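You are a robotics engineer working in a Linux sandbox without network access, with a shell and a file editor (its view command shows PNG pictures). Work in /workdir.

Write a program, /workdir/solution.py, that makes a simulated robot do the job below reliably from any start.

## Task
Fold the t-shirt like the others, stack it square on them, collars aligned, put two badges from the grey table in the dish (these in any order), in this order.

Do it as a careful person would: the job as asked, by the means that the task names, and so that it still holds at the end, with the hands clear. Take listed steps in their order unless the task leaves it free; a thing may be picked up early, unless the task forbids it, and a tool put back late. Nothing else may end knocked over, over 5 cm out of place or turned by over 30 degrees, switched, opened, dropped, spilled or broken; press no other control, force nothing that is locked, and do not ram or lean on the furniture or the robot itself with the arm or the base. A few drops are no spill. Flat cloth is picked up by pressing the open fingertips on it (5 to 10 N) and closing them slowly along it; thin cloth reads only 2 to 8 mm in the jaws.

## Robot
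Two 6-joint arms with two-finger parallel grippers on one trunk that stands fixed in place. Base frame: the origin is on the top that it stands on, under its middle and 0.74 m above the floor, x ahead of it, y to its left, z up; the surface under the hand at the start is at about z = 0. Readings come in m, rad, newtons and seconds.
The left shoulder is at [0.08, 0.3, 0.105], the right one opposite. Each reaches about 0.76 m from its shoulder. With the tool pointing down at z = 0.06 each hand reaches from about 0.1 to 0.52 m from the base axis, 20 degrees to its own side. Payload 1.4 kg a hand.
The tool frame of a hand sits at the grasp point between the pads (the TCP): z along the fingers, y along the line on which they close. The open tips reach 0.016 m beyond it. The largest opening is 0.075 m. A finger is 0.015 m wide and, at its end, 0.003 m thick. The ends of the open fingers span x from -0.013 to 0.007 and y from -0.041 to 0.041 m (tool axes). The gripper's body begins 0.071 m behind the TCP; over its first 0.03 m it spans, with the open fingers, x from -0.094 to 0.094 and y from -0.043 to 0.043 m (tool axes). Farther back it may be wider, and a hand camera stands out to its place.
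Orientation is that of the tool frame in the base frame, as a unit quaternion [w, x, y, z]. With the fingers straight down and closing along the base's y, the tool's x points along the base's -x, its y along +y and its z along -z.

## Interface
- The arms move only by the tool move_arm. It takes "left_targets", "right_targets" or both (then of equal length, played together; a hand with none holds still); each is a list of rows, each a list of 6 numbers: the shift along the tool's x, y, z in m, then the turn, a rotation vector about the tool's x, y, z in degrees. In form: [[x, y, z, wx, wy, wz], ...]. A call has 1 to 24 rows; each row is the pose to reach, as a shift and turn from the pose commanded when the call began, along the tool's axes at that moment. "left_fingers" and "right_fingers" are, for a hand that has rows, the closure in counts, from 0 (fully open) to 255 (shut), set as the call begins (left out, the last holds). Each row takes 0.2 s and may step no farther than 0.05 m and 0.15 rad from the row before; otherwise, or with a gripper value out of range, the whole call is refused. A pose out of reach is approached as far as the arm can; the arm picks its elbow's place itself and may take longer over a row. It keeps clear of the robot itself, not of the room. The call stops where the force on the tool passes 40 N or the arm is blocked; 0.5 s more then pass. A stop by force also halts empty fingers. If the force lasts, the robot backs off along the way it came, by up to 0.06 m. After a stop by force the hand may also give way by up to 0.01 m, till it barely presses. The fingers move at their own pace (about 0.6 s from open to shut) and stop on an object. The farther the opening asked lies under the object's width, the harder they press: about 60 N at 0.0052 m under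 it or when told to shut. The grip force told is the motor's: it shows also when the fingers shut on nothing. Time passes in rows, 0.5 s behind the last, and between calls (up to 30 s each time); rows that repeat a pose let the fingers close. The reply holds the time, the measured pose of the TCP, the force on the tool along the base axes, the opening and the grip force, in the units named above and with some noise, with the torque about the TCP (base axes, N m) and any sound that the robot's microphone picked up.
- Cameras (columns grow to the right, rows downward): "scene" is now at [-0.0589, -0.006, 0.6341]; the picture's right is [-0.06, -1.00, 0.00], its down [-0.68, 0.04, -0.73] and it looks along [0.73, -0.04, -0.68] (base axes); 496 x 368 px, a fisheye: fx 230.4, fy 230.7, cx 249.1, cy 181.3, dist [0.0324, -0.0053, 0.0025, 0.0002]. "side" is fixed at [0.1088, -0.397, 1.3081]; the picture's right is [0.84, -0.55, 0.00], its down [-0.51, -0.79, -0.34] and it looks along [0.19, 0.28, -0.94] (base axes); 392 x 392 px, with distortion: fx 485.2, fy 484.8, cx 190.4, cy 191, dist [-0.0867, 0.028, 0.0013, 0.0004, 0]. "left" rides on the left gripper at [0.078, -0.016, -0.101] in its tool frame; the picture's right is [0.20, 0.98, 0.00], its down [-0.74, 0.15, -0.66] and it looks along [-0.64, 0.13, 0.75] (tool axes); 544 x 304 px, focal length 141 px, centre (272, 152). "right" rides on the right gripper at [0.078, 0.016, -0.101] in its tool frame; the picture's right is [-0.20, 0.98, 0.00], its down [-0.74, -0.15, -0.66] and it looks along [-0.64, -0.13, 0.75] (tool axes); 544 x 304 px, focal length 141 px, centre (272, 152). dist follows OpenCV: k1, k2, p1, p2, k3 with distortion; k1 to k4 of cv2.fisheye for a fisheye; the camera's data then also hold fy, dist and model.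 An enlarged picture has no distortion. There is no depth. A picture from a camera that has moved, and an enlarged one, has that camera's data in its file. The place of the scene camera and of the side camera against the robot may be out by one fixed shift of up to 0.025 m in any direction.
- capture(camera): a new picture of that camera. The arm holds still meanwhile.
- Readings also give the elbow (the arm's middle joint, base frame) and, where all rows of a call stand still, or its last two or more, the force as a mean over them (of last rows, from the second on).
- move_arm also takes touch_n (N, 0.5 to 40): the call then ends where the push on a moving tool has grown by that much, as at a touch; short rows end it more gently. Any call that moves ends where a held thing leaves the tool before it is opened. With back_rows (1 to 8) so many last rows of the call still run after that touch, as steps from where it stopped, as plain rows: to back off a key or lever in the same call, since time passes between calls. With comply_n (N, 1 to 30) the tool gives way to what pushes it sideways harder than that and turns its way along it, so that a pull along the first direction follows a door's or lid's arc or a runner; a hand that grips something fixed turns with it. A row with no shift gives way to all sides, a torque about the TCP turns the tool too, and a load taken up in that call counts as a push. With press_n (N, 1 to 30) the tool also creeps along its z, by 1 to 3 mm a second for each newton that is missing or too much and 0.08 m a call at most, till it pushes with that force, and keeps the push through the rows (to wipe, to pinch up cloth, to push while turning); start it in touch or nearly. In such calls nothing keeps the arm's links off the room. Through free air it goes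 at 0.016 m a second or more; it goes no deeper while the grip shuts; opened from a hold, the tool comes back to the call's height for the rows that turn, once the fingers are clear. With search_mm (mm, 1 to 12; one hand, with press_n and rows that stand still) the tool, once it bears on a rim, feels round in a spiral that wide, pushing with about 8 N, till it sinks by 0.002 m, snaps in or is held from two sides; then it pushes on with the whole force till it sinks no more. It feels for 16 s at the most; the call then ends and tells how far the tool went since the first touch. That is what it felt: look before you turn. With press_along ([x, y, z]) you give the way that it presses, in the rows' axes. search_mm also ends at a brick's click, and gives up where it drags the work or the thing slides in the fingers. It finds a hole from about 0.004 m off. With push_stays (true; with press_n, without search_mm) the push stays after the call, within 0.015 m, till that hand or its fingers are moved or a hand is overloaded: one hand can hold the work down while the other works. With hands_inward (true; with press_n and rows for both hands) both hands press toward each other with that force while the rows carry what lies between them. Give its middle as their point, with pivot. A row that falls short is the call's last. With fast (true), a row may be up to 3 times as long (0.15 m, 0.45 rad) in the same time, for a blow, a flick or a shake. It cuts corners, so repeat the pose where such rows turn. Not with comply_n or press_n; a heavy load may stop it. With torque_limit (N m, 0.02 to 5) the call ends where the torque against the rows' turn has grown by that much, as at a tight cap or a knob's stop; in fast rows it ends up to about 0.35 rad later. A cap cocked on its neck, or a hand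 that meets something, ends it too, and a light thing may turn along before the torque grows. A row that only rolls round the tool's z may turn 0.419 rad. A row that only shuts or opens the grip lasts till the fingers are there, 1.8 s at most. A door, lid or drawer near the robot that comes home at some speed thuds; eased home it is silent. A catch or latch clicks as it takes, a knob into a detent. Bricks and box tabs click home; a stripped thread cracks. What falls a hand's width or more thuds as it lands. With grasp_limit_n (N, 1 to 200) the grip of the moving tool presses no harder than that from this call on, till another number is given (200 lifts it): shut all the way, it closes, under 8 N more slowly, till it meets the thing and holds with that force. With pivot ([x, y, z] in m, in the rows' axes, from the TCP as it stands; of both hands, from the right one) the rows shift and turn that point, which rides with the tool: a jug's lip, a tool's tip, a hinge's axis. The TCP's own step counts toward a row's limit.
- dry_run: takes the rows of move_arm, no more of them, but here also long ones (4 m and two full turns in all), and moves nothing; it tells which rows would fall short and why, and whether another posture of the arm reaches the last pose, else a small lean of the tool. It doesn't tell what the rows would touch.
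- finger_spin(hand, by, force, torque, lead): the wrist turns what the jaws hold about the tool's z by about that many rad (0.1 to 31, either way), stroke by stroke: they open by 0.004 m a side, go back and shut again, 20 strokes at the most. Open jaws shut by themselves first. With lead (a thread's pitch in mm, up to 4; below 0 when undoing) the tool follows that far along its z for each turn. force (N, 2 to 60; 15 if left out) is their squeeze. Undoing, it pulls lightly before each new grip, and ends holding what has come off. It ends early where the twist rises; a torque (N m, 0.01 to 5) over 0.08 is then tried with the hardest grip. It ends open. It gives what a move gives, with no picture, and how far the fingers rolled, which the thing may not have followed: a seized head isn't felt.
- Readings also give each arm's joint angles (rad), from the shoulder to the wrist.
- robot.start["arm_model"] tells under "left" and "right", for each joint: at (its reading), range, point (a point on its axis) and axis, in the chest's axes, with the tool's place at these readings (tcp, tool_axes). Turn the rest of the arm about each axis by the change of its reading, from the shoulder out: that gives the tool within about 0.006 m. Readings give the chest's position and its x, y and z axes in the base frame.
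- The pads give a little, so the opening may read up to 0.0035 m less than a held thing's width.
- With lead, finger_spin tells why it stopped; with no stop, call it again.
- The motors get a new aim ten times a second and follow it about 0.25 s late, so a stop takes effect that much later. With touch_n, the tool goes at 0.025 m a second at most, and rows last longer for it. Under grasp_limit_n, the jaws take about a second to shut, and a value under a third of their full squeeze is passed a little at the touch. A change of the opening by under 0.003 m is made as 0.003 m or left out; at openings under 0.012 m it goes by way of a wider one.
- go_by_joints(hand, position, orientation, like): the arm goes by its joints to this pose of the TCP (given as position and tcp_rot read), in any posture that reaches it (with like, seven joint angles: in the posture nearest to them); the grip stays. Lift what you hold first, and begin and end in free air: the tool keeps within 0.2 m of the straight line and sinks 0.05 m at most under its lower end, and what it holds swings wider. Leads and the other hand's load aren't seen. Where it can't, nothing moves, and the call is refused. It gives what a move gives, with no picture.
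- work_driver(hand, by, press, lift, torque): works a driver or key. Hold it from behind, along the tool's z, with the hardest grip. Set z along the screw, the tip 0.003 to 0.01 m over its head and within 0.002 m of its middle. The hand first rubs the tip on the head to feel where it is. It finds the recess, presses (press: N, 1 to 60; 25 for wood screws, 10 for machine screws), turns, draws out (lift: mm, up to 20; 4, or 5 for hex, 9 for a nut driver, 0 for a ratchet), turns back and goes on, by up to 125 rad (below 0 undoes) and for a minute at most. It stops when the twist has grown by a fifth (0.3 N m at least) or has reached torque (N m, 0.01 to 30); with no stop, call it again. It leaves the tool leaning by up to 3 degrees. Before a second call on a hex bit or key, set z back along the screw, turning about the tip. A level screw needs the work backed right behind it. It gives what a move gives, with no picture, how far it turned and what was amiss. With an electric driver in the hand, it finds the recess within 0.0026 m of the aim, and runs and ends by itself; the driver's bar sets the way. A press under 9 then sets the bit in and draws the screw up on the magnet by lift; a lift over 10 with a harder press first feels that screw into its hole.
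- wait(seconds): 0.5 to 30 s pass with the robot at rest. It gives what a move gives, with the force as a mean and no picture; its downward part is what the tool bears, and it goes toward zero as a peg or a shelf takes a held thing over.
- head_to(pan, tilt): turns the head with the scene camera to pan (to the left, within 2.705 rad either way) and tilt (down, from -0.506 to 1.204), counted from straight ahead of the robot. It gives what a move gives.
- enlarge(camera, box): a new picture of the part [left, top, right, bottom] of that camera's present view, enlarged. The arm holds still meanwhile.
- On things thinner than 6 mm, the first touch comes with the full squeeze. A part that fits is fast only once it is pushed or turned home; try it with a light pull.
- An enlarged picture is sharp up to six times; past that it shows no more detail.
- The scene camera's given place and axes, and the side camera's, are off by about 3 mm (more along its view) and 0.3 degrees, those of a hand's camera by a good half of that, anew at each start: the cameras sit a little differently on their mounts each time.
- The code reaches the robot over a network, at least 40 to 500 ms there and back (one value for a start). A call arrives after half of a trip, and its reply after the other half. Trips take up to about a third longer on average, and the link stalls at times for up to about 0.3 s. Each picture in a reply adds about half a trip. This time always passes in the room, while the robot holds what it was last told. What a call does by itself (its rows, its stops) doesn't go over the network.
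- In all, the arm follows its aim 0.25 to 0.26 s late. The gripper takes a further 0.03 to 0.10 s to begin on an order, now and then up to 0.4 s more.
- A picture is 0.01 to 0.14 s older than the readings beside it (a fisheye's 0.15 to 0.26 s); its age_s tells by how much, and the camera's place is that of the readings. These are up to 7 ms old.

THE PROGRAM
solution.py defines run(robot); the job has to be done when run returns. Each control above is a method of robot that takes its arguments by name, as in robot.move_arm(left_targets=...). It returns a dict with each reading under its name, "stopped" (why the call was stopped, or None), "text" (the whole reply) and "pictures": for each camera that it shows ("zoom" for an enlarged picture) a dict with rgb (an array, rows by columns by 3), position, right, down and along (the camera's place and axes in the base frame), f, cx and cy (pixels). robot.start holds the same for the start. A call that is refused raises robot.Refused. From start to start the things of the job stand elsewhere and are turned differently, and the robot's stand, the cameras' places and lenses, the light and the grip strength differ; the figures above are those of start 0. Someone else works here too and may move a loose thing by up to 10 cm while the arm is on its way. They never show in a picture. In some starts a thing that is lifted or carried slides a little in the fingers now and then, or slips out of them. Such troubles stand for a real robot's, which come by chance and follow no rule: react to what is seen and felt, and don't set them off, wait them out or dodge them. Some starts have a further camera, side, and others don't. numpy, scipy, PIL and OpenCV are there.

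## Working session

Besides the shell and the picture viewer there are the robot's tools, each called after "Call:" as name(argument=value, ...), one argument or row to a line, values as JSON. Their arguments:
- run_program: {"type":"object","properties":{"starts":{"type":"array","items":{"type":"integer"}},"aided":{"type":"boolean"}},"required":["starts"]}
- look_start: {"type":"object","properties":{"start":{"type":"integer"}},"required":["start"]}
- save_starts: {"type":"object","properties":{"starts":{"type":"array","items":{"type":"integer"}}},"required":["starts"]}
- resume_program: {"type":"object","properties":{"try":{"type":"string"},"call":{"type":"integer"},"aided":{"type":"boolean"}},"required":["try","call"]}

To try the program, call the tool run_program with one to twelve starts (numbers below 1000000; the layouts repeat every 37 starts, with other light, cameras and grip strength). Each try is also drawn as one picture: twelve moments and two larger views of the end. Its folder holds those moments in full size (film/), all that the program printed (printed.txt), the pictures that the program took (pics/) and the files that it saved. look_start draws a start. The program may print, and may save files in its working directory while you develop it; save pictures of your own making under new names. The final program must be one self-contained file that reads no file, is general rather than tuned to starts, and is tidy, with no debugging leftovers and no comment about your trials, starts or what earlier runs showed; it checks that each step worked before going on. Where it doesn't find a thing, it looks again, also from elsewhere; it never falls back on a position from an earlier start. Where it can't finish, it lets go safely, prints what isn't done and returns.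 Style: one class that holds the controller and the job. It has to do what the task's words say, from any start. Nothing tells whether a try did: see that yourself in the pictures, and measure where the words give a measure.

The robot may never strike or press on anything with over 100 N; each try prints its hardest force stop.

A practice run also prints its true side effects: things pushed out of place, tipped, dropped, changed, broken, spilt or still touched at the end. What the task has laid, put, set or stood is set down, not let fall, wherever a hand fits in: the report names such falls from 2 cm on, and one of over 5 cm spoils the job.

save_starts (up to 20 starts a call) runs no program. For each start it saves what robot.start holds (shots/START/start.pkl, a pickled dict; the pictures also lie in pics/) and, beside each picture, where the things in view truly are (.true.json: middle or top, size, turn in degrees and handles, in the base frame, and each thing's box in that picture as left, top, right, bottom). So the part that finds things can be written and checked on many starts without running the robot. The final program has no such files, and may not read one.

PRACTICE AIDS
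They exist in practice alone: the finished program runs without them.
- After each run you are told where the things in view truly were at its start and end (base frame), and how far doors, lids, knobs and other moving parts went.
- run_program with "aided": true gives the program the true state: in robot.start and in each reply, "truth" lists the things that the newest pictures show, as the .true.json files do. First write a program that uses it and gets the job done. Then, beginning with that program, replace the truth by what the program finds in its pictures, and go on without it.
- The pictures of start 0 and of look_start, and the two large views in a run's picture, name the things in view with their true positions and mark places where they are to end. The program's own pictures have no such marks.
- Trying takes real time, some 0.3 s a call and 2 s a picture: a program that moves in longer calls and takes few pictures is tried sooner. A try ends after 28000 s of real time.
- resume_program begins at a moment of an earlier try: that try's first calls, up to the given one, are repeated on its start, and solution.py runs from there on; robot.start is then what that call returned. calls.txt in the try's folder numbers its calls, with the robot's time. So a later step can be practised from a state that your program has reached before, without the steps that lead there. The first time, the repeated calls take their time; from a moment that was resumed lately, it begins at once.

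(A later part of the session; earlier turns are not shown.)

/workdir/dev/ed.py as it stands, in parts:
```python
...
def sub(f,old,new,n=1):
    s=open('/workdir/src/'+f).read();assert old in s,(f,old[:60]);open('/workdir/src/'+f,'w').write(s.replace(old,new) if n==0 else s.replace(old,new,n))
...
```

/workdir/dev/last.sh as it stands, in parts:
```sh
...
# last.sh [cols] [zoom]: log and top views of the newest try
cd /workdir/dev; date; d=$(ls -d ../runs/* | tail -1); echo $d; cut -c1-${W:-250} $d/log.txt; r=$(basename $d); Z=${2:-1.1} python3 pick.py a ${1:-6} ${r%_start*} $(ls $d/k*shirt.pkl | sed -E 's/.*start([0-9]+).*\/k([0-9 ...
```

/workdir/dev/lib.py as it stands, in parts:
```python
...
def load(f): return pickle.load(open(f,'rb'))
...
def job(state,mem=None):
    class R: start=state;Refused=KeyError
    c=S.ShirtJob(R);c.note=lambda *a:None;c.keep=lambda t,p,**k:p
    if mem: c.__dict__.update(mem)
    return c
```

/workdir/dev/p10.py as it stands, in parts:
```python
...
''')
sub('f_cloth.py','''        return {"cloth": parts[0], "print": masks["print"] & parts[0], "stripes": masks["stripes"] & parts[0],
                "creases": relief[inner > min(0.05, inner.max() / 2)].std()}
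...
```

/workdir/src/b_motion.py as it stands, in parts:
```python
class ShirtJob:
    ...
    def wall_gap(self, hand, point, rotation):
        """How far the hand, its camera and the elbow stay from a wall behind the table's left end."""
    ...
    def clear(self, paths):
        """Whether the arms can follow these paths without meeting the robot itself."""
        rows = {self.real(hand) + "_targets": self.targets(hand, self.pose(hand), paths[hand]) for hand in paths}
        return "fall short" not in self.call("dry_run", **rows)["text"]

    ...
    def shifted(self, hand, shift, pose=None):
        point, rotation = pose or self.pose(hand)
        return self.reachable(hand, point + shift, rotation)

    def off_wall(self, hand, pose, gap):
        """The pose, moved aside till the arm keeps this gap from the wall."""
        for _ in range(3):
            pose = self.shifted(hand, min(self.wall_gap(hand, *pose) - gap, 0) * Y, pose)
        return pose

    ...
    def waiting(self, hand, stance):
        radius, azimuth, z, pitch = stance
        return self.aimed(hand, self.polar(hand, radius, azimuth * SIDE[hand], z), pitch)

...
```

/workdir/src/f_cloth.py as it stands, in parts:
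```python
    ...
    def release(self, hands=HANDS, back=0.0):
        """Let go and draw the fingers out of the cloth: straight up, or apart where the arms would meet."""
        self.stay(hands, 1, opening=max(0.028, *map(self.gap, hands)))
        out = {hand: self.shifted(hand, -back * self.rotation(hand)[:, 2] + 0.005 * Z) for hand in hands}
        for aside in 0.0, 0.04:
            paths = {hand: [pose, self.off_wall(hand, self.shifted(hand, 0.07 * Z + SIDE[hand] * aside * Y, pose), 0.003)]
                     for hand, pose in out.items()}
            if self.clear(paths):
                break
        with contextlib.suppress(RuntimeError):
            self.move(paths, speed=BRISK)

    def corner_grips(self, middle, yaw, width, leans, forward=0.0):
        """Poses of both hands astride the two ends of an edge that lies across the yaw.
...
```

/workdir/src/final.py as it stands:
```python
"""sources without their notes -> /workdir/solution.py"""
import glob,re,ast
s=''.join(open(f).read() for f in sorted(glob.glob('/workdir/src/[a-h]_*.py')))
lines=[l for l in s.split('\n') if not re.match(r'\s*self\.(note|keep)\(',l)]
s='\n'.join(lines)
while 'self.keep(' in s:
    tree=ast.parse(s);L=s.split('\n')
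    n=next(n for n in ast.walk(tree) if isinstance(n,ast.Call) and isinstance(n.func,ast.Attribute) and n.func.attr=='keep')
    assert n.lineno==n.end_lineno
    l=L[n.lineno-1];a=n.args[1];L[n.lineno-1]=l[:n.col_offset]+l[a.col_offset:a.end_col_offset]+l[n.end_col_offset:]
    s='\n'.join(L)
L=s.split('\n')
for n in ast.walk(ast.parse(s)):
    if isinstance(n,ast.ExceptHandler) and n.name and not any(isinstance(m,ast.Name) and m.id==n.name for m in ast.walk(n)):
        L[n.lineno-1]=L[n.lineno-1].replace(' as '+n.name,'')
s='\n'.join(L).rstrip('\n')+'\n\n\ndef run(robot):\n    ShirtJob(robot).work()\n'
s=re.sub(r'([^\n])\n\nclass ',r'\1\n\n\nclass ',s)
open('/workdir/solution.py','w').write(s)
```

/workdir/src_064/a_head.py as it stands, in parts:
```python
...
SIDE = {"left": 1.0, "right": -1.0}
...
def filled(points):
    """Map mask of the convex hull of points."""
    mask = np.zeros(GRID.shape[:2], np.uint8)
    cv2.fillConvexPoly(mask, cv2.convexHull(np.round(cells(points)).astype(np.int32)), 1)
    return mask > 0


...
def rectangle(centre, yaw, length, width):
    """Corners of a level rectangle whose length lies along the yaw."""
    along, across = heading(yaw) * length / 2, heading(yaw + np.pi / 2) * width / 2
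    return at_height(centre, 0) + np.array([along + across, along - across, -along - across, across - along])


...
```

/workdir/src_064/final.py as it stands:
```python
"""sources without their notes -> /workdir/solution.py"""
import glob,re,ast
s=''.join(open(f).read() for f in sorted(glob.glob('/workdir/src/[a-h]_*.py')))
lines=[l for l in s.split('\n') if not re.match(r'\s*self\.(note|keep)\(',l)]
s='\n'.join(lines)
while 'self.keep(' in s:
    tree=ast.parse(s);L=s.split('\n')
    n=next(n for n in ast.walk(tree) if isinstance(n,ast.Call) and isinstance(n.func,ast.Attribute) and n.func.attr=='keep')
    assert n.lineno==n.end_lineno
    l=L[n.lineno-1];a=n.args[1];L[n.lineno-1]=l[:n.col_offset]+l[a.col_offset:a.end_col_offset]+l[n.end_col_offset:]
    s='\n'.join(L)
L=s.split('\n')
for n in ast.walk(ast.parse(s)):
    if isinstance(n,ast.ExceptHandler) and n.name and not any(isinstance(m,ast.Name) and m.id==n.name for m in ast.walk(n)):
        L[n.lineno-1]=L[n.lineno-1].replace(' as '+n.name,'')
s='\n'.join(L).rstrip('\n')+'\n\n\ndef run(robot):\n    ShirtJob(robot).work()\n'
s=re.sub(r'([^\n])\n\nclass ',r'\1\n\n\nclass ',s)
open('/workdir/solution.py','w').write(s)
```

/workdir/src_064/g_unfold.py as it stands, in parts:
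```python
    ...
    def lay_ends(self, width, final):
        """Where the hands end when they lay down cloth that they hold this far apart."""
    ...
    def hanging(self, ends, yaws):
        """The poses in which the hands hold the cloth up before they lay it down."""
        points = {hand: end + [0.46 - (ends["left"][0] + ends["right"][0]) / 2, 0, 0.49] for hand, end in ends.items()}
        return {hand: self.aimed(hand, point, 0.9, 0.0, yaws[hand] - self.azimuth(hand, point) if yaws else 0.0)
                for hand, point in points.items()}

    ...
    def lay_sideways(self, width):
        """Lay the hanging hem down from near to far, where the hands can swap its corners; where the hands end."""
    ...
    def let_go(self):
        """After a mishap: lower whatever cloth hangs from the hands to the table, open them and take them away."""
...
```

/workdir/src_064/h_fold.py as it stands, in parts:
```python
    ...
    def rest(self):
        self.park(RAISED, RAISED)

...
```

```bash
cd /workdir && cat src/c_vision.py && cat dev/lib.py && sed -n 1,110p src/a_head.py
```

```text
    def calibrate_head(self):
        """Find the head camera's shift from the bolt holes in the arms' foot plates."""
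        sights = []
        for side in SIDE.values():
            holes = PLATE_HOLES * [1, side, 1]
            picture = self.keep('calhead', self.close_up(rectangle(holes.mean(0), 0, 0.14, 0.14)))
            seen = find_holes(picture, holes)
            if seen is not None:
                sights.append((picture, seen.mean(0), holes.mean(0)))

        def misfit(shift):
            errors = [project(picture, holes - shift) - project(picture, seen) for picture, seen, holes in sights]
            return np.concatenate([*errors, 100 * shift])

        self.camera_shift = self.camera_shift + optimize.least_squares(misfit, np.zeros(3)).x

    def calibrate_arms(self):
        """Find the offsets of the arms' joints from where the hands' cameras see the bolt holes."""
        self.arm_errors = dict.fromkeys(HANDS, (np.zeros(6), np.zeros(3)))
        sights = {hand: [] for hand in HANDS}
        for radius, azimuth, z, pitch, lean, roll in PLATE_VIEWS:
            self.travel({hand: self.aimed(hand, self.polar(hand, radius, side * azimuth, z), pitch, side * lean, side * roll)
                         for hand, side in SIDE.items()})
            self.call("wait", seconds=0.6)
            for hand, side in SIDE.items():
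                holes = PLATE_HOLES * [1, side, 1]
                picture = self.keep('cal' + hand, self.hand_view(hand, rectangle(holes.mean(0), 0, 0.19, 0.19)))
                seen = find_holes(picture, holes)
                if seen is not None:
                    sights[hand].append((self.pose(hand), picture["position"], seen, holes))

        def misfit(offsets, hand):
            self.arm_errors[hand] = offsets.copy(), home_shift(offsets)
            errors = [offsets / JOINT_DOUBT]
            for pose, camera, seen, holes in sights[hand]:
                point, rotation = self.as_true(hand, pose)
                moved = point + (np.vstack([camera, seen]) - pose[0]) @ pose[1] @ rotation.T
                error = (seen_on_table(moved[0], moved[1:]) - holes)[:, :2]
                errors += [error.mean(0) / 0.002, np.ravel(error - error.mean(0)) / 0.0004]
            return np.concatenate(errors)

        for hand in HANDS:
            fit = optimize.least_squares(misfit, np.zeros(6), args=[hand])
            self.arm_errors[hand] = fit.x, home_shift(fit.x)
            self.note('arm', hand, len(sights[hand]), fit.x, fit.cost)

    def find_table(self, pictures):
        """The table's far edge and its two ends, from pictures in which the arms hide different parts."""
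        maps = [sample(picture, level(0)) for picture in pictures]
        masks = colours(pictures[0], level(0))
        ignored = morph(masks["cloth"] | masks["blue"], cv2.MORPH_DILATE, 0.02)
        rows, span = np.nonzero(MAP_X > 0.44)[0][::-1], np.abs(MAP_Y) < 0.35
        strength = edge_strength(maps[0][rows][:, span], ignored[rows][:, span])
        first = np.argmax(strength > min(0.07, 0.6 * strength.max()))
        self.table_far = MAP_X[rows[first + np.argmax(strength[first:first + 8])]]
        span = (MAP_X > -0.04) & (MAP_X < self.table_far)
        strength = np.mean([edge_strength(rgb[span].swapaxes(0, 1), ignored[span].T) for rgb in maps], axis=0)
        strength = np.sqrt(strength * (np.abs(MAP_Y) > 0.32))
        apart = int(TABLE_LENGTH / CELL)
        near = ndimage.maximum_filter1d(strength, 15)
        left = np.argmax(near[:-apart] + near[apart:] + 0.3 * (strength[:-apart] + strength[apart:]))
        self.table_left, self.table_right = MAP_Y[left], MAP_Y[left + apart]

    def find_pile(self, masks, camera, near=None):
        """The pile's (x, y, yaw), with the yaw pointing from the collar to the fold."""
        cloth = solid(masks["cloth"], 0.004) & (GRID[..., 0] < self.table_far + 0.08)
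        depth = cv2.distanceTransform(cloth.astype(np.uint8), cv2.DIST_L2, 5) * CELL
        if near is not None:
            depth[np.linalg.norm(GRID - near[:2], axis=-1) > 0.15] = 0
        seeds = []
        while depth.max() > 0.05 and len(seeds) < 16:
            peak = GRID[np.unravel_index(np.argmax(depth), depth.shape)]
            seeds += seeds_at(camera, peak, PILE)
            depth[np.linalg.norm(GRID - peak, axis=-1) < 0.1] = 0
        if not seeds:
            raise RuntimeError("the pile was not found")
        pose = fit_box(cloth, camera, PILE, seeds)[0]
        top = seen_on_table(camera, rectangle(pose, pose[2], 0.9 * PILE[0], 0.9 * PILE[1]) + PILE[2] * Z)
        marks = masks["print"] & filled(top)
        towards_fold = GRID[marks].mean(0) - top.mean(0)[:2] if marks.any() else np.zeros(2)
        fits = [fit_box(cloth, camera, PILE, [pose + [0, 0, quarter * np.pi / 2]]) for quarter in range(4)]
        return max(fits, key=lambda fit: fit[1] + 10 * towards_fold @ heading(fit[0][2])[:2])

    def on_top(self, camera, height):
        """Map mask of where things of this height may show on the right hand's part of the table."""
        far, right, _ = seen_on_table(camera, np.array([self.table_far - 0.008, self.table_right + 0.008, height]))
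        return (GRID[..., 0] < far) & (GRID[..., 1] < 0.25) & (GRID[..., 1] > right)

    def find_dish(self, blue, camera):
        """The dish's pose, or None."""
        shapes = [filled(GRID[blob]) for blob in blobs(morph(blue & self.on_top(camera, DISH[2]), cv2.MORPH_CLOSE, 0.01))]
        fits = [fit_box(shape, camera, DISH, seeds_at(camera, GRID[shape].mean(0), DISH))
                for shape in shapes if 0.5 < area(shape) / (DISH[0] * DISH[1]) < 3.5]
        pose, quality = max(fits, key=lambda fit: fit[1], default=(None, 0))
        return pose if quality > 0.6 and pose[0] < self.table_far and pose[1] > self.table_right else None

    def survey(self):
        """Calibrate, find the table and the pile, and choose the planning frame."""
        self.call("head_to", pan=0.0, tilt=HEAD_TILT)
        self.mirror = 1
        self.park(FRONT, FRONT)
        self.scene()
        self.calibrate_head()
        pictures = [self.keep('survey', self.scene())]
        for stance in ((ACROSS, FRONT), (FRONT, ACROSS)):
            self.park(*stance)
            pictures.append(self.keep('survey', self.scene()))
        self.find_table(pictures)
        masks = united([colours(picture, level(0)) for picture in pictures])
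        pile = self.find_pile(masks, pictures[0]["position"])[0]
        self.note('survey', self.camera_shift, self.table_far, self.table_left, self.table_right, pile)
        if pile[1] < 0:
            self.mirror = -self.mirror
            self.table_left, self.table_right = -self.table_right, -self.table_left
        self.pile = pile * [1, self.mirror, self.mirror]
        self.middle = max(float(np.clip(self.pile[1] - 0.38, -0.05, -0.02)), self.table_right + 0.41)
        self.calibrate_arms()
        self.look_at_pile(anew=True)

    def pile_pictures(self):
        """Pictures that between them show the whole pile, past the left arm."""
        stances = [BEHIND if self.pile[1] > 0.38 and self.table_left > 0.67 else FRONT]
        pictures = []
        for left in stances + [ACROSS] * int(self.pile[1] > 0.31):
            self.park(left)
            pictures.append(self.keep('pile', self.close_up(rectangle(self.pile, 0, 0.42, 0.42) + 0.04 * Z)))
        return pictures

    def look_at_pile(self, anew=False):
        """Measure the pile near where it is thought to be."""
        pictures = self.pile_pictures()
        points = level(0 if self.pile_by_print is None else PILE[2] + PACKAGE_HEIGHT)
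        masks, camera = united([colours(picture, points) for picture in pictures]), pictures[0]["position"]
        if anew:
            pose, quality = self.find_pile(masks, camera, self.pile)
        elif self.pile_by_print is not None:
            pose, quality = compose(print_pose(masks, filled(rectangle(self.pile, 0, 0.36, 0.36))), self.pile_by_print), 1.0
        else:
            size = (*PILE[:2], PILE[2] + PACKAGE_HEIGHT * self.stacked)
            shifts = [np.r_[reach * heading(angle)[:2], 0] for reach in (0.03, 0.08) for angle in np.arange(5) * 1.26]
            pose, quality = fit_box(solid(masks["cloth"], 0.004), camera, size, [self.pile + shift for shift in shifts])
        self.note('pile seen', pose, quality, self.slabs())
        if quality < 0.3:
            raise RuntimeError("the pile was not seen clearly")
        self.pile = np.array([*pose[:2], wrap(pose[2])])
        return self.pile
import sys,pickle,glob,os,numpy as np,cv2,importlib.util
sp=importlib.util.spec_from_file_location('sol','/workdir/solution.py');S=importlib.util.module_from_spec(sp);sp.loader.exec_module(S)
def load(f): return pickle.load(open(f,'rb'))
def show(ims,cols,out='a',q=88):
    ims=[np.clip(i,0,255).astype(np.uint8) for i in ims];H=max(i.shape[0] for i in ims);W=max(i.shape[1] for i in ims)
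    ims=[np.pad(i,((0,H-i.shape[0]),(0,W-i.shape[1]),(0,0))) for i in ims]
    while len(ims)%cols: ims.append(ims[0]*0)
    cv2.imwrite('/workdir/v/%s.jpg'%out,np.vstack([np.hstack(ims[i:i+cols]) for i in range(0,len(ims),cols)])[:,:,::-1],[1,q])
def label(im,t):
    im=np.ascontiguousarray(np.clip(im,0,255).astype(np.uint8));cv2.putText(im,str(t),(3,13),0,0.45,(255,255,255));return im
def job(state,mem=None):
    class R: start=state;Refused=KeyError
    c=S.ShirtJob(R);c.note=lambda *a:None;c.keep=lambda t,p,**k:p
    if mem: c.__dict__.update(mem)
    return c
"""Fold a t-shirt, stack it on the pile of folded ones and put two badges in the dish.

All planning is done in a frame in which the pile lies on the robot's left; where it lies on
the right, readings, pictures and commands are mirrored on their way in and out.
"""
import contextlib
import itertools

import cv2
import numpy as np
from scipy import ndimage, optimize
from scipy.spatial.transform import Rotation

HANDS = ("left", "right")
OTHER = {"left": "right", "right": "left"}
SIDE = {"left": 1.0, "right": -1.0}
X, Y, Z = np.eye(3)
DOWN = np.diag([-1.0, 1.0, -1.0])

# The arms: joint ranges without the fixed joint, the fingers' widest opening, and the links.
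JOINT_LOW = np.array([-2.5, -1.536, 0.035, -1.536, 0.035, -2.059])
JOINT_HIGH = np.array([2.5, 2.059, 3.054, 1.536, 3.107, 2.059])
FULL_OPENING = 0.075
SHOULDER, UPPER_ARM, FOREARM, WRIST_LINK, ELBOW_STRAIGHT = np.array([0.02, 0.105]), 0.264, 0.2523, 0.0738, 0.2403
WRIST_TO_TCP = np.array([0.044, 0.0, 0.1665])
HOME = np.array([0.34, 0.0, 0.131])     # from an arm's base: where its readings are true, with the tool pointing down
JOINT_DOUBT = np.array([0.006, 0.015, 0.02, 0.06, 0.04, 0.07])   # by how much the joints' readings may be out
# Balls (x, y, z in the tool's axes, radius) round the half-open fingers, the camera, the gripper and the wrist.
HAND_BULK = np.array([[0, 0.02, 0, 0.015], [0, -0.02, 0, 0.015], [0, 0.022, -0.04, 0.02], [0, -0.022, -0.04, 0.02],
                      [0.078, 0, -0.101, 0.03], [-0.05, 0, -0.09, 0.044], [-0.044, 0, -0.1665, 0.04],
                      [-0.044, 0, -0.24, 0.085], [-0.08, 0.029, -0.085, 0.016], [-0.08, -0.029, -0.085, 0.016]])
ROW_TIME, BRISK = 0.2, 0.225    # the highest speed at which rows need not be fast ones

# Pictures are redrawn as maps of the table on this grid of x (rows) and y (columns).
CELL = 0.002
MAP_X = np.arange(0.70, -0.12, -CELL)
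MAP_Y = np.arange(0.85, -0.85, -CELL)
GRID = np.stack(np.meshgrid(MAP_X, MAP_Y, indexing="ij"), -1)
HEAD_TILT = 0.85
# The four bolt holes at the inner end of the left arm's foot plate, and poses from which its hand camera sees
# them (radius, azimuth, height, pitch, lean, roll).
PLATE_HOLES = np.array([[x, y, 0.0] for x in (0.04, 0.08) for y in (0.209, 0.249)])
PLATE_VIEWS = ((0.31, -0.17, 0.19, 0.23, -0.1, 1.68), (0.3, -0.66, 0.17, 0.62, -0.67, 1.82),
               (0.28, -0.85, 0.29, 0.57, 0.0, 1.66), (0.25, -1.05, 0.2, 0.4, -0.2, -1.6))

# Length, width and height of the rigid things.
TABLE_LENGTH = 1.195
PILE = (0.206, 0.173, 0.062)
DISH = (0.13, 0.11, 0.03)
BADGE = (0.054, 0.034, 0.016)

# Where the hands wait (radius, azimuth, height, pitch), to leave other parts of the table in view.
FRONT, ASIDE, ACROSS = (0.28, 0.12, 0.18, 0.2), (0.28, 0.9, 0.18, 0.2), (0.48, -1.0, 0.17, 0.7)
BEHIND, RAISED = (0.28, 1.5, 0.18, 0.2), (0.28, 0.0, 0.27, 0.5)
WORK_WIDTH = 0.58               # of the strip of table that unfolding the shirt takes
PILE_MARGIN = 0.011             # by how much the pile's bulk passes the outline that it shows
PACKAGE_HEIGHT = 0.018          # of the folded shirt
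TIPS = 0.024                    # height of the TCP when the open fingertips are about to touch

# The flat shirt's outline: from the hem's middle toward the collar, and across.
HALF_SHIRT = np.array([[0, 0.157], [0.235, 0.157], [0.238, 0.19], [0.322, 0.25], [0.42, 0.046]])
SHIRT = np.r_[HALF_SHIRT, [[0.408, 0]], HALF_SHIRT[::-1] * [1, -1]]
HEM_SPAN = 0.28                 # between the hands when they hold the hem taut
# How the hem is laid down sideways: x, y and height of its middle, its turn, and the hands' pitch.
SIDEWAYS = ((0.4, -0.1, 0.44, 0.5, 0.9), (0.35, -0.16, 0.32, 0.9, 0.8), (0.34, -0.15, 0.18, 1.15, 0.7),
            (0.33, -0.075, 0.08, 1.45, 0.7), (0.33, -0.025, 0.036, 1.62, 0.7))

# The pile is slid in strokes that are planned over a lattice of poses (x, y, yaw).
STROKE_STEP = 0.02
LATTICE_SHAPE, LATTICE_ORIGIN, LATTICE_PITCH = (34, 47, 48), (-0.04, -0.08, 0.0), (0.02, 0.02, np.pi / 24)
LATTICE = np.indices(LATTICE_SHAPE).reshape(3, -1).T * LATTICE_PITCH + LATTICE_ORIGIN

MOST_LAYS = 24                  # how often the shirt is lifted and laid down before one try at unfolding it is given up
# What a step raises when it fails, or when a part of the shirt that it measures is missing from the picture.
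MISHAPS = (RuntimeError, ValueError, IndexError)


def unit(vector):
    vector = np.asarray(vector, float)
    return vector / max(np.linalg.norm(vector), 1e-9)


def wrap(angle):
    return (angle + np.pi) % (2 * np.pi) - np.pi


def about(axis, angle):
    """Rotation matrix (or matrices) about an axis."""
    cross, angle = np.cross(np.eye(3), unit(axis)), np.asarray(angle)[..., None, None]
    return np.eye(3) + np.sin(angle) * cross + (1 - np.cos(angle)) * (cross @ cross)


def heading(angle):
    return np.array([np.cos(angle), np.sin(angle), 0.0])


def bearing(vector):
    return np.arctan2(vector[1], vector[0])


def at_height(point, z):
    return np.array([point[0], point[1], z], float)


def distance(a, b):
    """Distance between two points, seen from above."""
    return float(np.hypot(a[0] - b[0], a[1] - b[1]))


def compose(pose, step):
```

```bash
cd /workdir && ls runs | tail -70 | tr '\n' ' '; ls dev; ls shots | tr '\n' ' '; cat src/x_survey.py; cat src/dev_tail.py
```

```text
055_start34 056_start34 057_start12 057_start25 057_start27 057_start4 058_start10 058_start12 058_start13 058_start27 058_start4 058_start9 059_start12 059_start25 059_start27 059_start4 060_start12 060_start13 060_start25 060_start27 060_start4 060_start9 061_start15 061_start16 061_start17 061_start19 061_start23 061_start24 061_start28 061_start30 061_start31 061_start32 061_start33 061_start35 062_start0 062_start16 062_start18 062_start2 062_start20 062_start21 062_start3 062_start32 062_start36 062_start5 062_start6 062_start7 063_start1 063_start10 063_start12 063_start14 063_start22 063_start25 063_start26 063_start27 063_start29 063_start34 063_start4 063_start8 064_start145 064_start152 064_start211 064_start254 064_start268 064_start307 064_start346 064_start386 064_start419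 064_start464 064_start502 064_start518 badges.pkl
cal.py
core.py
e1.py
e10.py
e11.py
e12.py
e13.py
e14.py
e15.py
e16.py
e17.py
e18.py
e19.py
e2.py
e20.py
e21.py
e22.py
e23.py
e24.py
e25.py
e3.py
e4.py
e5.py
e6.py
e7.py
e8.py
e9.py
ed.py
ed64.py
ed65.py
ed66.py
ed67.py
edges.py
fake.py
fv.py
geo.py
heap.py
hemp.py
hg.py
hs.py
hv.py
last.sh
lay.py
layouts.pkl
lib.py
m.py
mont.py
mont2.py
mres.py
names.py
o.py
p1.py
p10.py
p11.py
p2.py
p3.py
p4.py
p5.py
p6.py
p7.py
p8.py
p9.py
pick.py
pk.py
pv.py
reach.py
res.py
seq.py
sk.py
summ.py
summ2.py
sv.py
t1.py
t10.py
t2.py
t3.py
t4.py
t5.py
t6.py
t7.py
t8.py
t9.py
t_acc.py
t_b.py
t_b2.py
t_b3.py
t_badge.py
t_body.py
t_body2.py
t_fit.py
t_fit2.py
t_flow.py
t_hand.py
t_hand2.py
t_hem.py
t_hp.py
t_ik.py
t_lay.py
t_mdp.py
t_p0.py
t_pile.py
t_plan.py
t_plan2.py
t_plan3.py
t_pr.py
t_print.py
t_push.py
t_r2.py
t_red.py
t_red2.py
t_rigid.py
t_sh.py
t_tpl.py
t_w2.py
t_wall.py
tv.py
uv.py
w3.py
w4.py
w5.py
x11.py
x15.py
x9.py
0 1 10 11 110 12 13 14 147 15 16 17 18 184 19 2 20 21 22 221 23 24 25 258 26 27 28 29 295 3 30 31 32 33 34 35 36 37 38 39 4 5 6 7 73 8 9 def run(robot):
    c=Dev(robot);c.call('head_to',pan=0.0,tilt=HEAD_TILT)
    c.park();c.keep('home',c.scene())
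    for h in HANDS: c.keep('plate',c.close_up(rectangle([0.06,0.24*SIDE[h]],0,0.13,0.13)))
    c.keep('table',c.close_up(rectangle([0.34,0],0,0.56,0.7)))
    for h in HANDS:
        c.park(h);c.keep('across_'+h,c.scene())
    c.park();c.scene()
    if abs(c.true('yellow t-shirt')[0]['centre'][0]-0.4)<0.002:
        for y in (0.3,0.25,0.2):
            for roll in (0,0.8,-0.8,1.57,-1.57):
              for pitch in (0,0.4):
                out=[]
                for x in (0.21,0.19,0.17,0.15,0.13):
                    out.append(int(c.feasible({'left':c.route('left',c.aimed('left',[x,y,0.035],pitch,0,roll),height=0.11)})))
                c.note('near',y,roll,pitch,out)
        for x in (0.12,0.09,0.06,0.03,0.0):
            for roll in (0,1.2,-1.2):
                c.note('niche',x,roll,[int(c.feasible({'right':c.route('right',c.aimed('right',[x,y,0.02],0,0,roll),height=0.09)})) for y in (-0.18,-0.15,-0.12,-0.09,-0.06)])

import time, pickle
class Dev(ShirtJob):
    def __init__(self,robot):
        super().__init__(robot);self.t0=time.time();self.n=0
        if 'left_position' not in self.state: self.call('wait',seconds=0.5)
        self.calls=0
    def call(self,control,**a):
        self.calls=getattr(self,'calls',0)+1
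        r=super().call(control,**a)
        if r.get('stopped') and control!='dry_run': self.note('STOPPED',control,{k:v for k,v in a.items() if 'targets' not in k},r['stopped'])
        return r
    def note(self,*a):
        a=[np.round(x,3).tolist() if isinstance(x,(np.ndarray,float,np.floating)) else x for x in a]
        with open('log.txt','a') as f: print('[%5.0f|%5.0f|%3d]'%(self.state['time_s'],time.time()-self.t0,self.calls),*a,file=f)
    def info(self,h):
        s=self.state;r=self.real(h)
        return '%s p%s f%s gap%.4f'%(h[0],self.position(h).round(3).tolist(),s[r+'_force'],s[r+'_finger_gap'])
    def true(self,name): return [t for t in self.state.get('truth',[]) if t['name']==name]
    def memory(self): return {k:v for k,v in self.__dict__.items() if k not in('robot','state','t0','n','calls')}
    def keep(self,tag,pic,**extra):
        self.n+=1
        cv2.imwrite('k%02d_%s.jpg'%(self.n,tag),pic['rgb'][:,:,::-1],[1,92])
        pickle.dump((dict(pic),{k:v for k,v in self.state.items() if k!='pictures'},self.memory(),extra),open('k%02d_%s.pkl'%(self.n,tag),'wb'))
        return pic
    def side(self):
        try: self.keep('side',self.placed(self.call('capture',camera='side')['pictures']['side'],0))
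        except RuntimeError: pass
    def slabs(self):
        T=sorted(self.true('folded yellow t-shirt'),key=lambda t:t['centre'][2]);m=self.mirror
        return [(t['centre'][0],m*t['centre'][1],round(m*float(wrap(np.radians(t['yaw']-90))),2)) for t in T]
    def shirt(self):
        T=self.true('yellow t-shirt')
        return T and (np.array(T[0]['own_corners']+[T[0]['neck']])*[1,self.mirror,1]).round(2).tolist()
    def things(self):
        m=self.mirror
        return [(t['name'][0],t['centre'][0],m*t['centre'][1],t['centre'][2],round(m*float(wrap(np.radians(t['yaw']))),2)) for t in self.true('dish')+self.true('badge')]
    def above(self):
        for z,pitch,dx in ((0.25,0.0,0.0),(0.14,0.9,-0.2)):
            try:
                p=at_height(self.pile,z);p=p+dx*unit(at_height(p-self.base('left'),0))*(distance(p,self.base('left'))>0.36)
                if dx and distance(self.pile,self.base('left'))<=0.36: continue
                self.travel({'left':self.aimed('left',p,pitch)},opening=0.075,height=0.2);self.call('wait',seconds=1.0)
                self.keep('top',self.hand_view('left',rectangle(self.pile,self.pile[2],0.34,0.3)+0.06*Z))
            except RuntimeError as e: self.note('above',e)
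```

```bash
cd /workdir && for l in $(seq 0 36); do f=$(ls -d runs/06[0-3]_start$l runs/05[0-9]_start$l 2>/dev/null | sort | tail -1); [ -n "$f" ] && echo "$l $f $(grep -h -m1 ' survey ' $f/log.txt | cut -c18-)"; done; for d in runs/064_*; do echo $d; head -c 900 $d/printed.txt; done
```

```text
0 runs/062_start0  survey [-0.004, 0.001, -0.015] 0.596 0.682 -0.512 [0.349, 0.476, 6.223] 0.425
1 runs/063_start1  survey [0.006, 0.008, -0.017] 0.548 0.834 -0.36 [0.291, 0.643, 5.813] 0.975
2 runs/062_start2  survey [-0.01, -0.003, -0.011] 0.596 0.486 -0.708 [0.384, 0.146, -0.175] 1.0
3 runs/062_start3  survey [0.007, 0.002, -0.013] 0.594 0.682 -0.512 [0.281, 0.432, 6.504] 0.875
4 runs/063_start4  survey [0.015, -0.006, -0.016] 0.592 0.78 -0.414 [0.363, 0.501, 0.555] 0.725
5 runs/062_start5  survey [-0.003, 0.01, -0.016] 0.546 0.834 -0.36 [0.346, 0.628, 0.426] 0.85
6 runs/062_start6  survey [-0.007, -0.007, -0.012] 0.544 0.536 -0.658 [0.318, 0.254, 0.425] 1.0
7 runs/062_start7  survey [0.008, 0.009, -0.018] 0.544 0.834 -0.36 [0.337, 0.52, 0.433] 0.875
8 runs/063_start8  survey [-0.001, 0.006, -0.01] 0.598 0.784 -0.41 [0.372, 0.599, 0.331] 0.875
9 runs/060_start9  survey [-0.014, 0.003, -0.014] 0.594 0.484 -0.71 [0.402, 0.265, 5.754] 1.0
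10 runs/063_start10  survey [0.006, -0.007, -0.011] 0.596 0.788 -0.406 [0.332, 0.584, 0.387] 0.775
11 runs/052_start11  survey [0.006, 0.007, -0.013] 0.548 0.734 -0.46 [0.342, 0.418, 0.283] 0.925
12 runs/063_start12  survey [-0.005, 0.005, -0.017] 0.592 0.486 -0.708 [0.311, 0.254, 0.289] 1.0
13 runs/060_start13  survey [0.003, 0.009, -0.019] 0.546 0.834 -0.36 [0.379, 0.612, 0.065] 0.9
14 runs/063_start14  survey [0.012, -0.009, -0.015] 0.594 0.784 -0.41 [0.263, 0.527, 0.162] 0.9
15 runs/061_start15  survey [-0.005, -0.002, -0.017] 0.598 0.784 -0.41 [0.38, 0.424, -0.441] 0.9
16 runs/062_start16  survey [-0.008, -0.003, -0.015] 0.594 0.782 -0.412 [0.338, 0.485, 0.273] 0.9
17 runs/061_start17  survey [-0.006, -0.007, -0.012] 0.546 0.786 -0.408 [0.299, 0.597, 0.62] 0.775
18 runs/062_start18  survey [-0.007, -0.015, -0.017] 0.496 0.686 -0.508 [0.295, 0.319, -0.347] 1.0
19 runs/061_start19  survey [-0.006, -0.006, -0.012] 0.548 0.536 -0.658 [0.334, 0.222, 5.966] 1.0
20 runs/062_start20  survey [-0.01, -0.003, -0.014] 0.494 0.488 -0.706 [0.296, 0.211, 6.302] 1.0
21 runs/062_start21  survey [-0.005, -0.006, -0.017] 0.652 0.358 -0.836 [0.166, -0.561, 3.5] 0.95
22 runs/063_start22  survey [0.003, -0.006, -0.013] 0.544 0.836 -0.358 [0.234, 0.609, -0.476] 1.0
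23 runs/061_start23  survey [-0.006, -0.0, -0.011] 0.546 0.73 -0.464 [0.333, 0.503, -0.121] 0.875
24 runs/061_start24  survey [0.007, -0.001, -0.013] 0.596 0.788 -0.406 [0.339, 0.582, 0.439] 0.925
25 runs/063_start25  survey [-0.006, 0.0, -0.011] 0.646 0.46 -0.734 [0.267, -0.363, 3.343] 0.725
26 runs/063_start26  survey [-0.003, 0.01, -0.015] 0.648 0.358 -0.836 [0.252, -0.576, 3.365] 1.0
27 runs/063_start27  survey [0.005, 0.005, -0.017] 0.596 0.484 -0.71 [0.279, 0.16, 0.591] 1.0
28 runs/061_start28  survey [0.011, 0.001, -0.015] 0.594 0.788 -0.406 [0.341, 0.484, -0.115] 0.85
29 runs/063_start29  survey [0.005, 0.01, -0.016] 0.594 0.586 -0.608 [0.284, 0.27, -0.483] 1.0
30 runs/061_start30  survey [0.008, -0.01, -0.016] 0.544 0.834 -0.36 [0.354, 0.611, -0.495] 0.95
31 runs/061_start31  survey [0.012, -0.004, -0.016] 0.546 0.74 -0.454 [0.335, 0.397, 0.467] 0.975
32 runs/062_start32  survey [0.012, -0.004, -0.007] 0.594 0.786 -0.408 [0.398, 0.445, -0.422] 0.95
33 runs/061_start33  survey [0.016, -0.006, -0.021] 0.592 0.49 -0.704 [0.307, 0.248, 0.465] 0.95
34 runs/063_start34  survey [-0.011, 0.0, -0.014] 0.548 0.436 -0.758 [0.266, 0.235, 0.025] 1.0
35 runs/061_start35  survey [-0.004, 0.001, -0.013] 0.544 0.84 -0.354 [0.296, 0.467, 0.205] 0.9
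36 runs/062_start36  survey [-0.003, -0.008, -0.012] 0.596 0.686 -0.508 [0.29, 0.479, 5.884] 0.975
runs/064_start145
fold_and_stack: the arm would come too near the wall
make_room: the arm would come too near the wall
make_room: the arm would come too near the wall
make_room: the arm would come too near the wall
fold_and_stack: the arm would come too near the wall
make_room: the arm would come too near the wall
make_room: the arm would come too near the wall
make_room: the arm would come too near the wall
fold_and_stack: the arm would come too near the wall
Not done: the shirt is not folded and stacked.
return_dish: the arm would come too near the wall
return_dish: the arm would come too near the wall
return_dish: the arm would come too near the wall
Not done: the dish is not back in its place.
put_badges: the arm would come too near the wall
put_badges: the arm would come too near the wall
put_badges: the arm would come too near the wall
Not done: the two badges are not in the dish.
rest: the arm woulruns/064_start152
fold_and_stack: the shirt is not folded neatly
runs/064_start211
fold_and_stack: the shirt is not folded neatly
runs/064_start254
runs/064_start268
runs/064_start307
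runs/064_start346
runs/064_start386
return_pile: the shirt's print does not show
return_pile: the shirt's print does not show
runs/064_start419
runs/064_start464
runs/064_start502
fold_and_stack: the shirt is not folded neatly
fold_and_stack: the shirt is not folded neatly
runs/064_start518
fold_and_stack: the shirt is not folded neatly
```

```bash
cd /workdir && cat > /tmp/e2.py <<'EOF'
import sys; sys.path.insert(0,'/workdir/dev')
from ed import *
sub('f_cloth.py','''            paths = {hand: [pose, self.off_wall(hand, self.shifted(hand, 0.07 * Z + SIDE[hand] * aside * Y, pose), 0.003)]
                     for hand, pose in out.items()}
''','''            paths = {hand: [self.off_wall(hand, self.shifted(hand, shift, pose), 0.003)
                            for shift in (0.0, 0.07 * Z + SIDE[hand] * aside * Y)] for hand, pose in out.items()}
''')
EOF
python3 /tmp/e2.py && python3 src/final.py && cd dev && python3 w5.py | head -6 && cat > w6.py <<'EOF'
from lib import *
pic,state,mem,_=load(sorted(glob.glob('../runs/063_start34/k*hang.pkl'))[-1]);c=job(state,mem)
c.pile=np.array([0.266,0.235,0.02]);c.middle=-0.05
cur={}
c.pose=lambda h:cur[h]
c.clear=lambda p:True
c.stay=lambda *a,**k:None;c.gap=lambda h:0.003;c.settle=lambda h:None
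log=[]
def move(paths,speed=0.2,opening=None,**k):
    rows=c.rows(paths,speed)
    for h in paths:
        g=min(c.wall_gap(h,*p) for p in rows[h])
        if g<min(c.wall_gap(h,*c.pose(h)),0)-0.005: log.append('X%.3f'%g);raise RuntimeError('wall')
        if h=='left': log.append('%.3f'%g)
    for h in paths: cur[h]=rows[h][-1]
c.move=move
def home():
    cur.update(left=c.waiting('left',S.FRONT),right=c.waiting('right',S.ASIDE));log.clear()
def run(name,f):
    home()
    try: f();c.park()
    except RuntimeError as e: log.append('STUCK '+str(e))
    print(name,' '.join(log))
for tl in (0.43,):
  for far in (0.5,0.548,0.6):
    c.table_left,c.table_far=tl,far
    for hem in (0.095,0.125,0.15):
      for y in (-0.09,-0.05,-0.01):
        strip=np.array([hem+0.21,y,0.0]);c.look_at_strip=lambda:(strip,0.42,0.19)
        c.see_shirt=lambda z:{'cloth':S.filled(S.rectangle([hem+0.1,y],0,0.2,0.19))}
        run('half %.3f %.3f %.2f'%(far,hem,y),c.fold_in_half)
    def sideways():
        cur.update(c.hanging(c.lay_ends(0.285,{'left':-1.5,'right':1.5}),{'left':-1.5,'right':1.5}));c.lay_sideways(0.285)
    run('sideways',sideways)
    def letgo():
        cur.update(c.hanging(c.lay_ends(0.4,None),None));c.let_go()
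    c.unlock=lambda h:None
    run('letgo',letgo)
    def park():
        c.park(S.ACROSS,S.FRONT);c.park(S.FRONT,S.ACROSS);c.park(S.FRONT,S.BEHIND);c.rest()
    run('park',park)
EOF
python3 w6.py
```

```text
0.42 0.5 0.001 0.000 0.003 | 0.002 0.000 0.003 | 0.002 0.000 0.003 | 0.002 0.000 0.003 | 0.004 0.000 0.003 | 0.003 0.000 0.003
0.42 0.548 0.002 0.000 0.003 | 0.003 0.000 0.003 | 0.003 0.000 0.003 | 0.003 0.000 0.003 | 0.003 0.000 0.003 | 0.003 0.000 0.003
0.42 0.6 0.009 0.003 0.003 | 0.004 0.000 0.003 | 0.004 0.000 0.003 | 0.004 0.000 0.003 | 0.022 0.008 0.008 | 0.025 0.012 0.010
0.436 0.5 0.007 0.002 0.004 | 0.002 0.000 0.004 | 0.002 0.000 0.004 | 0.002 0.000 0.004 | 0.011 0.003 0.004 | 0.007 0.002 0.004
0.436 0.548 0.012 0.003 0.004 | 0.007 0.002 0.004 | 0.007 0.002 0.004 | 0.007 0.002 0.004 | 0.019 0.006 0.007 | 0.019 0.007 0.008
0.436 0.6 0.025 0.013 0.013 | 0.020 0.009 0.010 | 0.020 0.009 0.010 | 0.020 0.009 0.010 | 0.038 0.024 0.024 | 0.041 0.028 0.026
half 0.500 0.095 -0.09 0.020 0.180 0.143 0.047 0.142 0.020
half 0.500 0.095 -0.05 0.020 0.160 0.122 0.008 0.118 0.020
half 0.500 0.095 -0.01 0.020 0.142 0.105 X-0.033 STUCK wall
half 0.500 0.125 -0.09 0.020 0.180 0.143 0.051 0.124 0.020
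half 0.500 0.125 -0.05 0.020 0.160 0.122 0.011 0.098 0.020
half 0.500 0.125 -0.01 0.020 0.142 0.105 X-0.031 STUCK wall
half 0.500 0.150 -0.09 0.020 0.180 0.143 0.055 0.107 0.020
half 0.500 0.150 -0.05 0.020 0.160 0.122 0.016 0.078 0.020
half 0.500 0.150 -0.01 0.020 0.142 0.105 X-0.027 STUCK wall
sideways 0.090 0.065 0.020
letgo 0.039 0.039 0.020
park 0.020 0.020 0.020 0.020
half 0.548 0.095 -0.09 0.020 0.184 0.149 0.047 0.142 0.020
half 0.548 0.095 -0.05 0.020 0.164 0.128 0.008 0.118 0.020
half 0.548 0.095 -0.01 0.020 0.145 0.111 X-0.033 STUCK wall
half 0.548 0.125 -0.09 0.020 0.189 0.162 0.051 0.124 0.020
half 0.548 0.125 -0.05 0.020 0.170 0.139 0.011 0.098 0.020
half 0.548 0.125 -0.01 0.020 0.151 0.122 X-0.031 STUCK wall
half 0.548 0.150 -0.09 0.020 0.190 0.163 0.055 0.107 0.020
half 0.548 0.150 -0.05 0.020 0.171 0.141 0.016 0.078 0.020
half 0.548 0.150 -0.01 0.020 0.151 0.123 X-0.027 STUCK wall
sideways 0.090 0.065 0.020
letgo 0.039 0.039 0.020
park 0.020 0.020 0.020 0.020
half 0.600 0.095 -0.09 0.020 0.184 0.149 0.047 0.142 0.020
half 0.600 0.095 -0.05 0.020 0.164 0.128 0.008 0.118 0.020
half 0.600 0.095 -0.01 0.020 0.145 0.111 X-0.033 STUCK wall
half 0.600 0.125 -0.09 0.020 0.189 0.162 0.051 0.124 0.020
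half 0.600 0.125 -0.05 0.020 0.170 0.139 0.011 0.098 0.020
half 0.600 0.125 -0.01 0.020 0.151 0.122 X-0.031 STUCK wall
half 0.600 0.150 -0.09 0.020 0.188 0.174 0.055 0.107 0.020
half 0.600 0.150 -0.05 0.020 0.173 0.149 0.016 0.078 0.020
half 0.600 0.150 -0.01 0.020 0.154 0.130 X-0.027 STUCK wall
sideways 0.090 0.065 0.020
letgo 0.039 0.039 0.020
park 0.020 0.020 0.020 0.020
```

```bash
cd /workdir/dev && cat > w7.py <<'EOF'
from lib import *
pic,state,mem,_=load(sorted(glob.glob('../runs/063_start34/k*hang.pkl'))[-1]);c=job(state,mem)
c.table_left=0.43
for y in (-0.05,-0.025,0.0):
  for ahead,z,lean,fw in ((0.17, 0.2, 0.5, 0.9), (0.07, 0.125, 0.45, 1.0), (0.0, 0.06, 0.4, 1.0)):
    out=[]
    for ls,fs in ((1,1),(0.5,1),(0,1),(1,0.8),(1,0.6),(0.5,0.8),(0.5,0.6)):
        g=c.corner_grips(np.array([0.11+ahead,y,z]),0,0.163,(lean*ls,lean),fw*fs)
        out.append('%.3f'%c.wall_gap('left',*g['left']))
    print(y,z,out)
EOF
python3 w7.py; grep -h " strip " ../runs/06[0-3]_*/log.txt | awk '{print $0}' | sed 's/.*strip \[//' | awk -F'[,\\]]' '{printf "%s ",$2}'; echo; grep -h " strip " ../runs/0*_start34/log.txt
```

```text
-0.05 0.2 ['0.017', '0.067', '0.128', '0.031', '0.049', '0.079', '0.095']
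-0.05 0.125 ['0.038', '0.099', '0.162', '0.030', '0.028', '0.088', '0.083']
-0.05 0.06 ['0.121', '0.168', '0.211', '0.094', '0.072', '0.141', '0.120']
-0.025 0.2 ['-0.005', '0.043', '0.103', '0.012', '0.032', '0.057', '0.074']
-0.025 0.125 ['0.012', '0.075', '0.139', '0.003', '0.002', '0.063', '0.058']
-0.025 0.06 ['0.104', '0.151', '0.194', '0.073', '0.048', '0.121', '0.097']
0.0 0.2 ['-0.024', '0.020', '0.078', '-0.005', '0.017', '0.036', '0.055']
0.0 0.125 ['-0.014', '0.051', '0.116', '-0.023', '-0.024', '0.037', '0.032']
0.0 0.06 ['0.089', '0.135', '0.177', '0.053', '0.024', '0.101', '0.074']
 0.018  0.018  -0.003  -0.003  -0.051  -0.051  -0.041  -0.041  0.01  0.011  0.005  0.005  0.052  0.052  -0.026  -0.026  -0.054  -0.054  0.06  0.06  0.0  0.001  0.016  0.016  -0.048  -0.045  -0.039  -0.039  -0.062  -0.059  0.044  0.044  -0.004  -0.004  0.013  0.013  -0.013  -0.013  0.079  0.079  -0.043  -0.043  0.049  0.055  0.063  0.067  0.003  0.003  -0.047  -0.046  0.006  0.006  0.075  0.075  -0.032  -0.032  0.031  0.031  -0.079  -0.079  -0.036  -0.036  -0.062  -0.062  -0.067  -0.062  -0.008  -0.008 
[ 121.4|    1] strip own [[0.166, 0.021, 0.047], [0.165, -0.061, 0.027], [0.449, -0.038, 0.019], [0.447, 0.07, 0.025]] neck [0.525, -0.047, 0.002] open 0.5
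[  122|  148| 37] strip [0.358, -0.055, 0.0] -0.08 0.393 0.224 37
[  136|    2|  2] strip [0.351, -0.046, 0.0] -0.08 0.402 0.202 2
[  136|    2|  3] strip [0.351, -0.046, 0.0] -0.08 0.402 0.202 3
[  298| 1758|223] strip [0.336, -0.025, 0.0] 0.05 0.424 0.175 223
[  298| 1759|224] strip [0.336, -0.025, 0.0] 0.05 0.424 0.175 224
[  244| 1099|186] strip [0.33, -0.062, 0.0] -0.04 0.423 0.189 186
[  244| 1101|187] strip [0.33, -0.062, 0.0] -0.04 0.423 0.189 187
[  394| 1829|298] strip [0.342, -0.067, 0.0] -0.08 0.412 0.181 298
[  408| 1876|308] strip [0.321, -0.062, 0.0] -0.1 0.422 0.178 308
```

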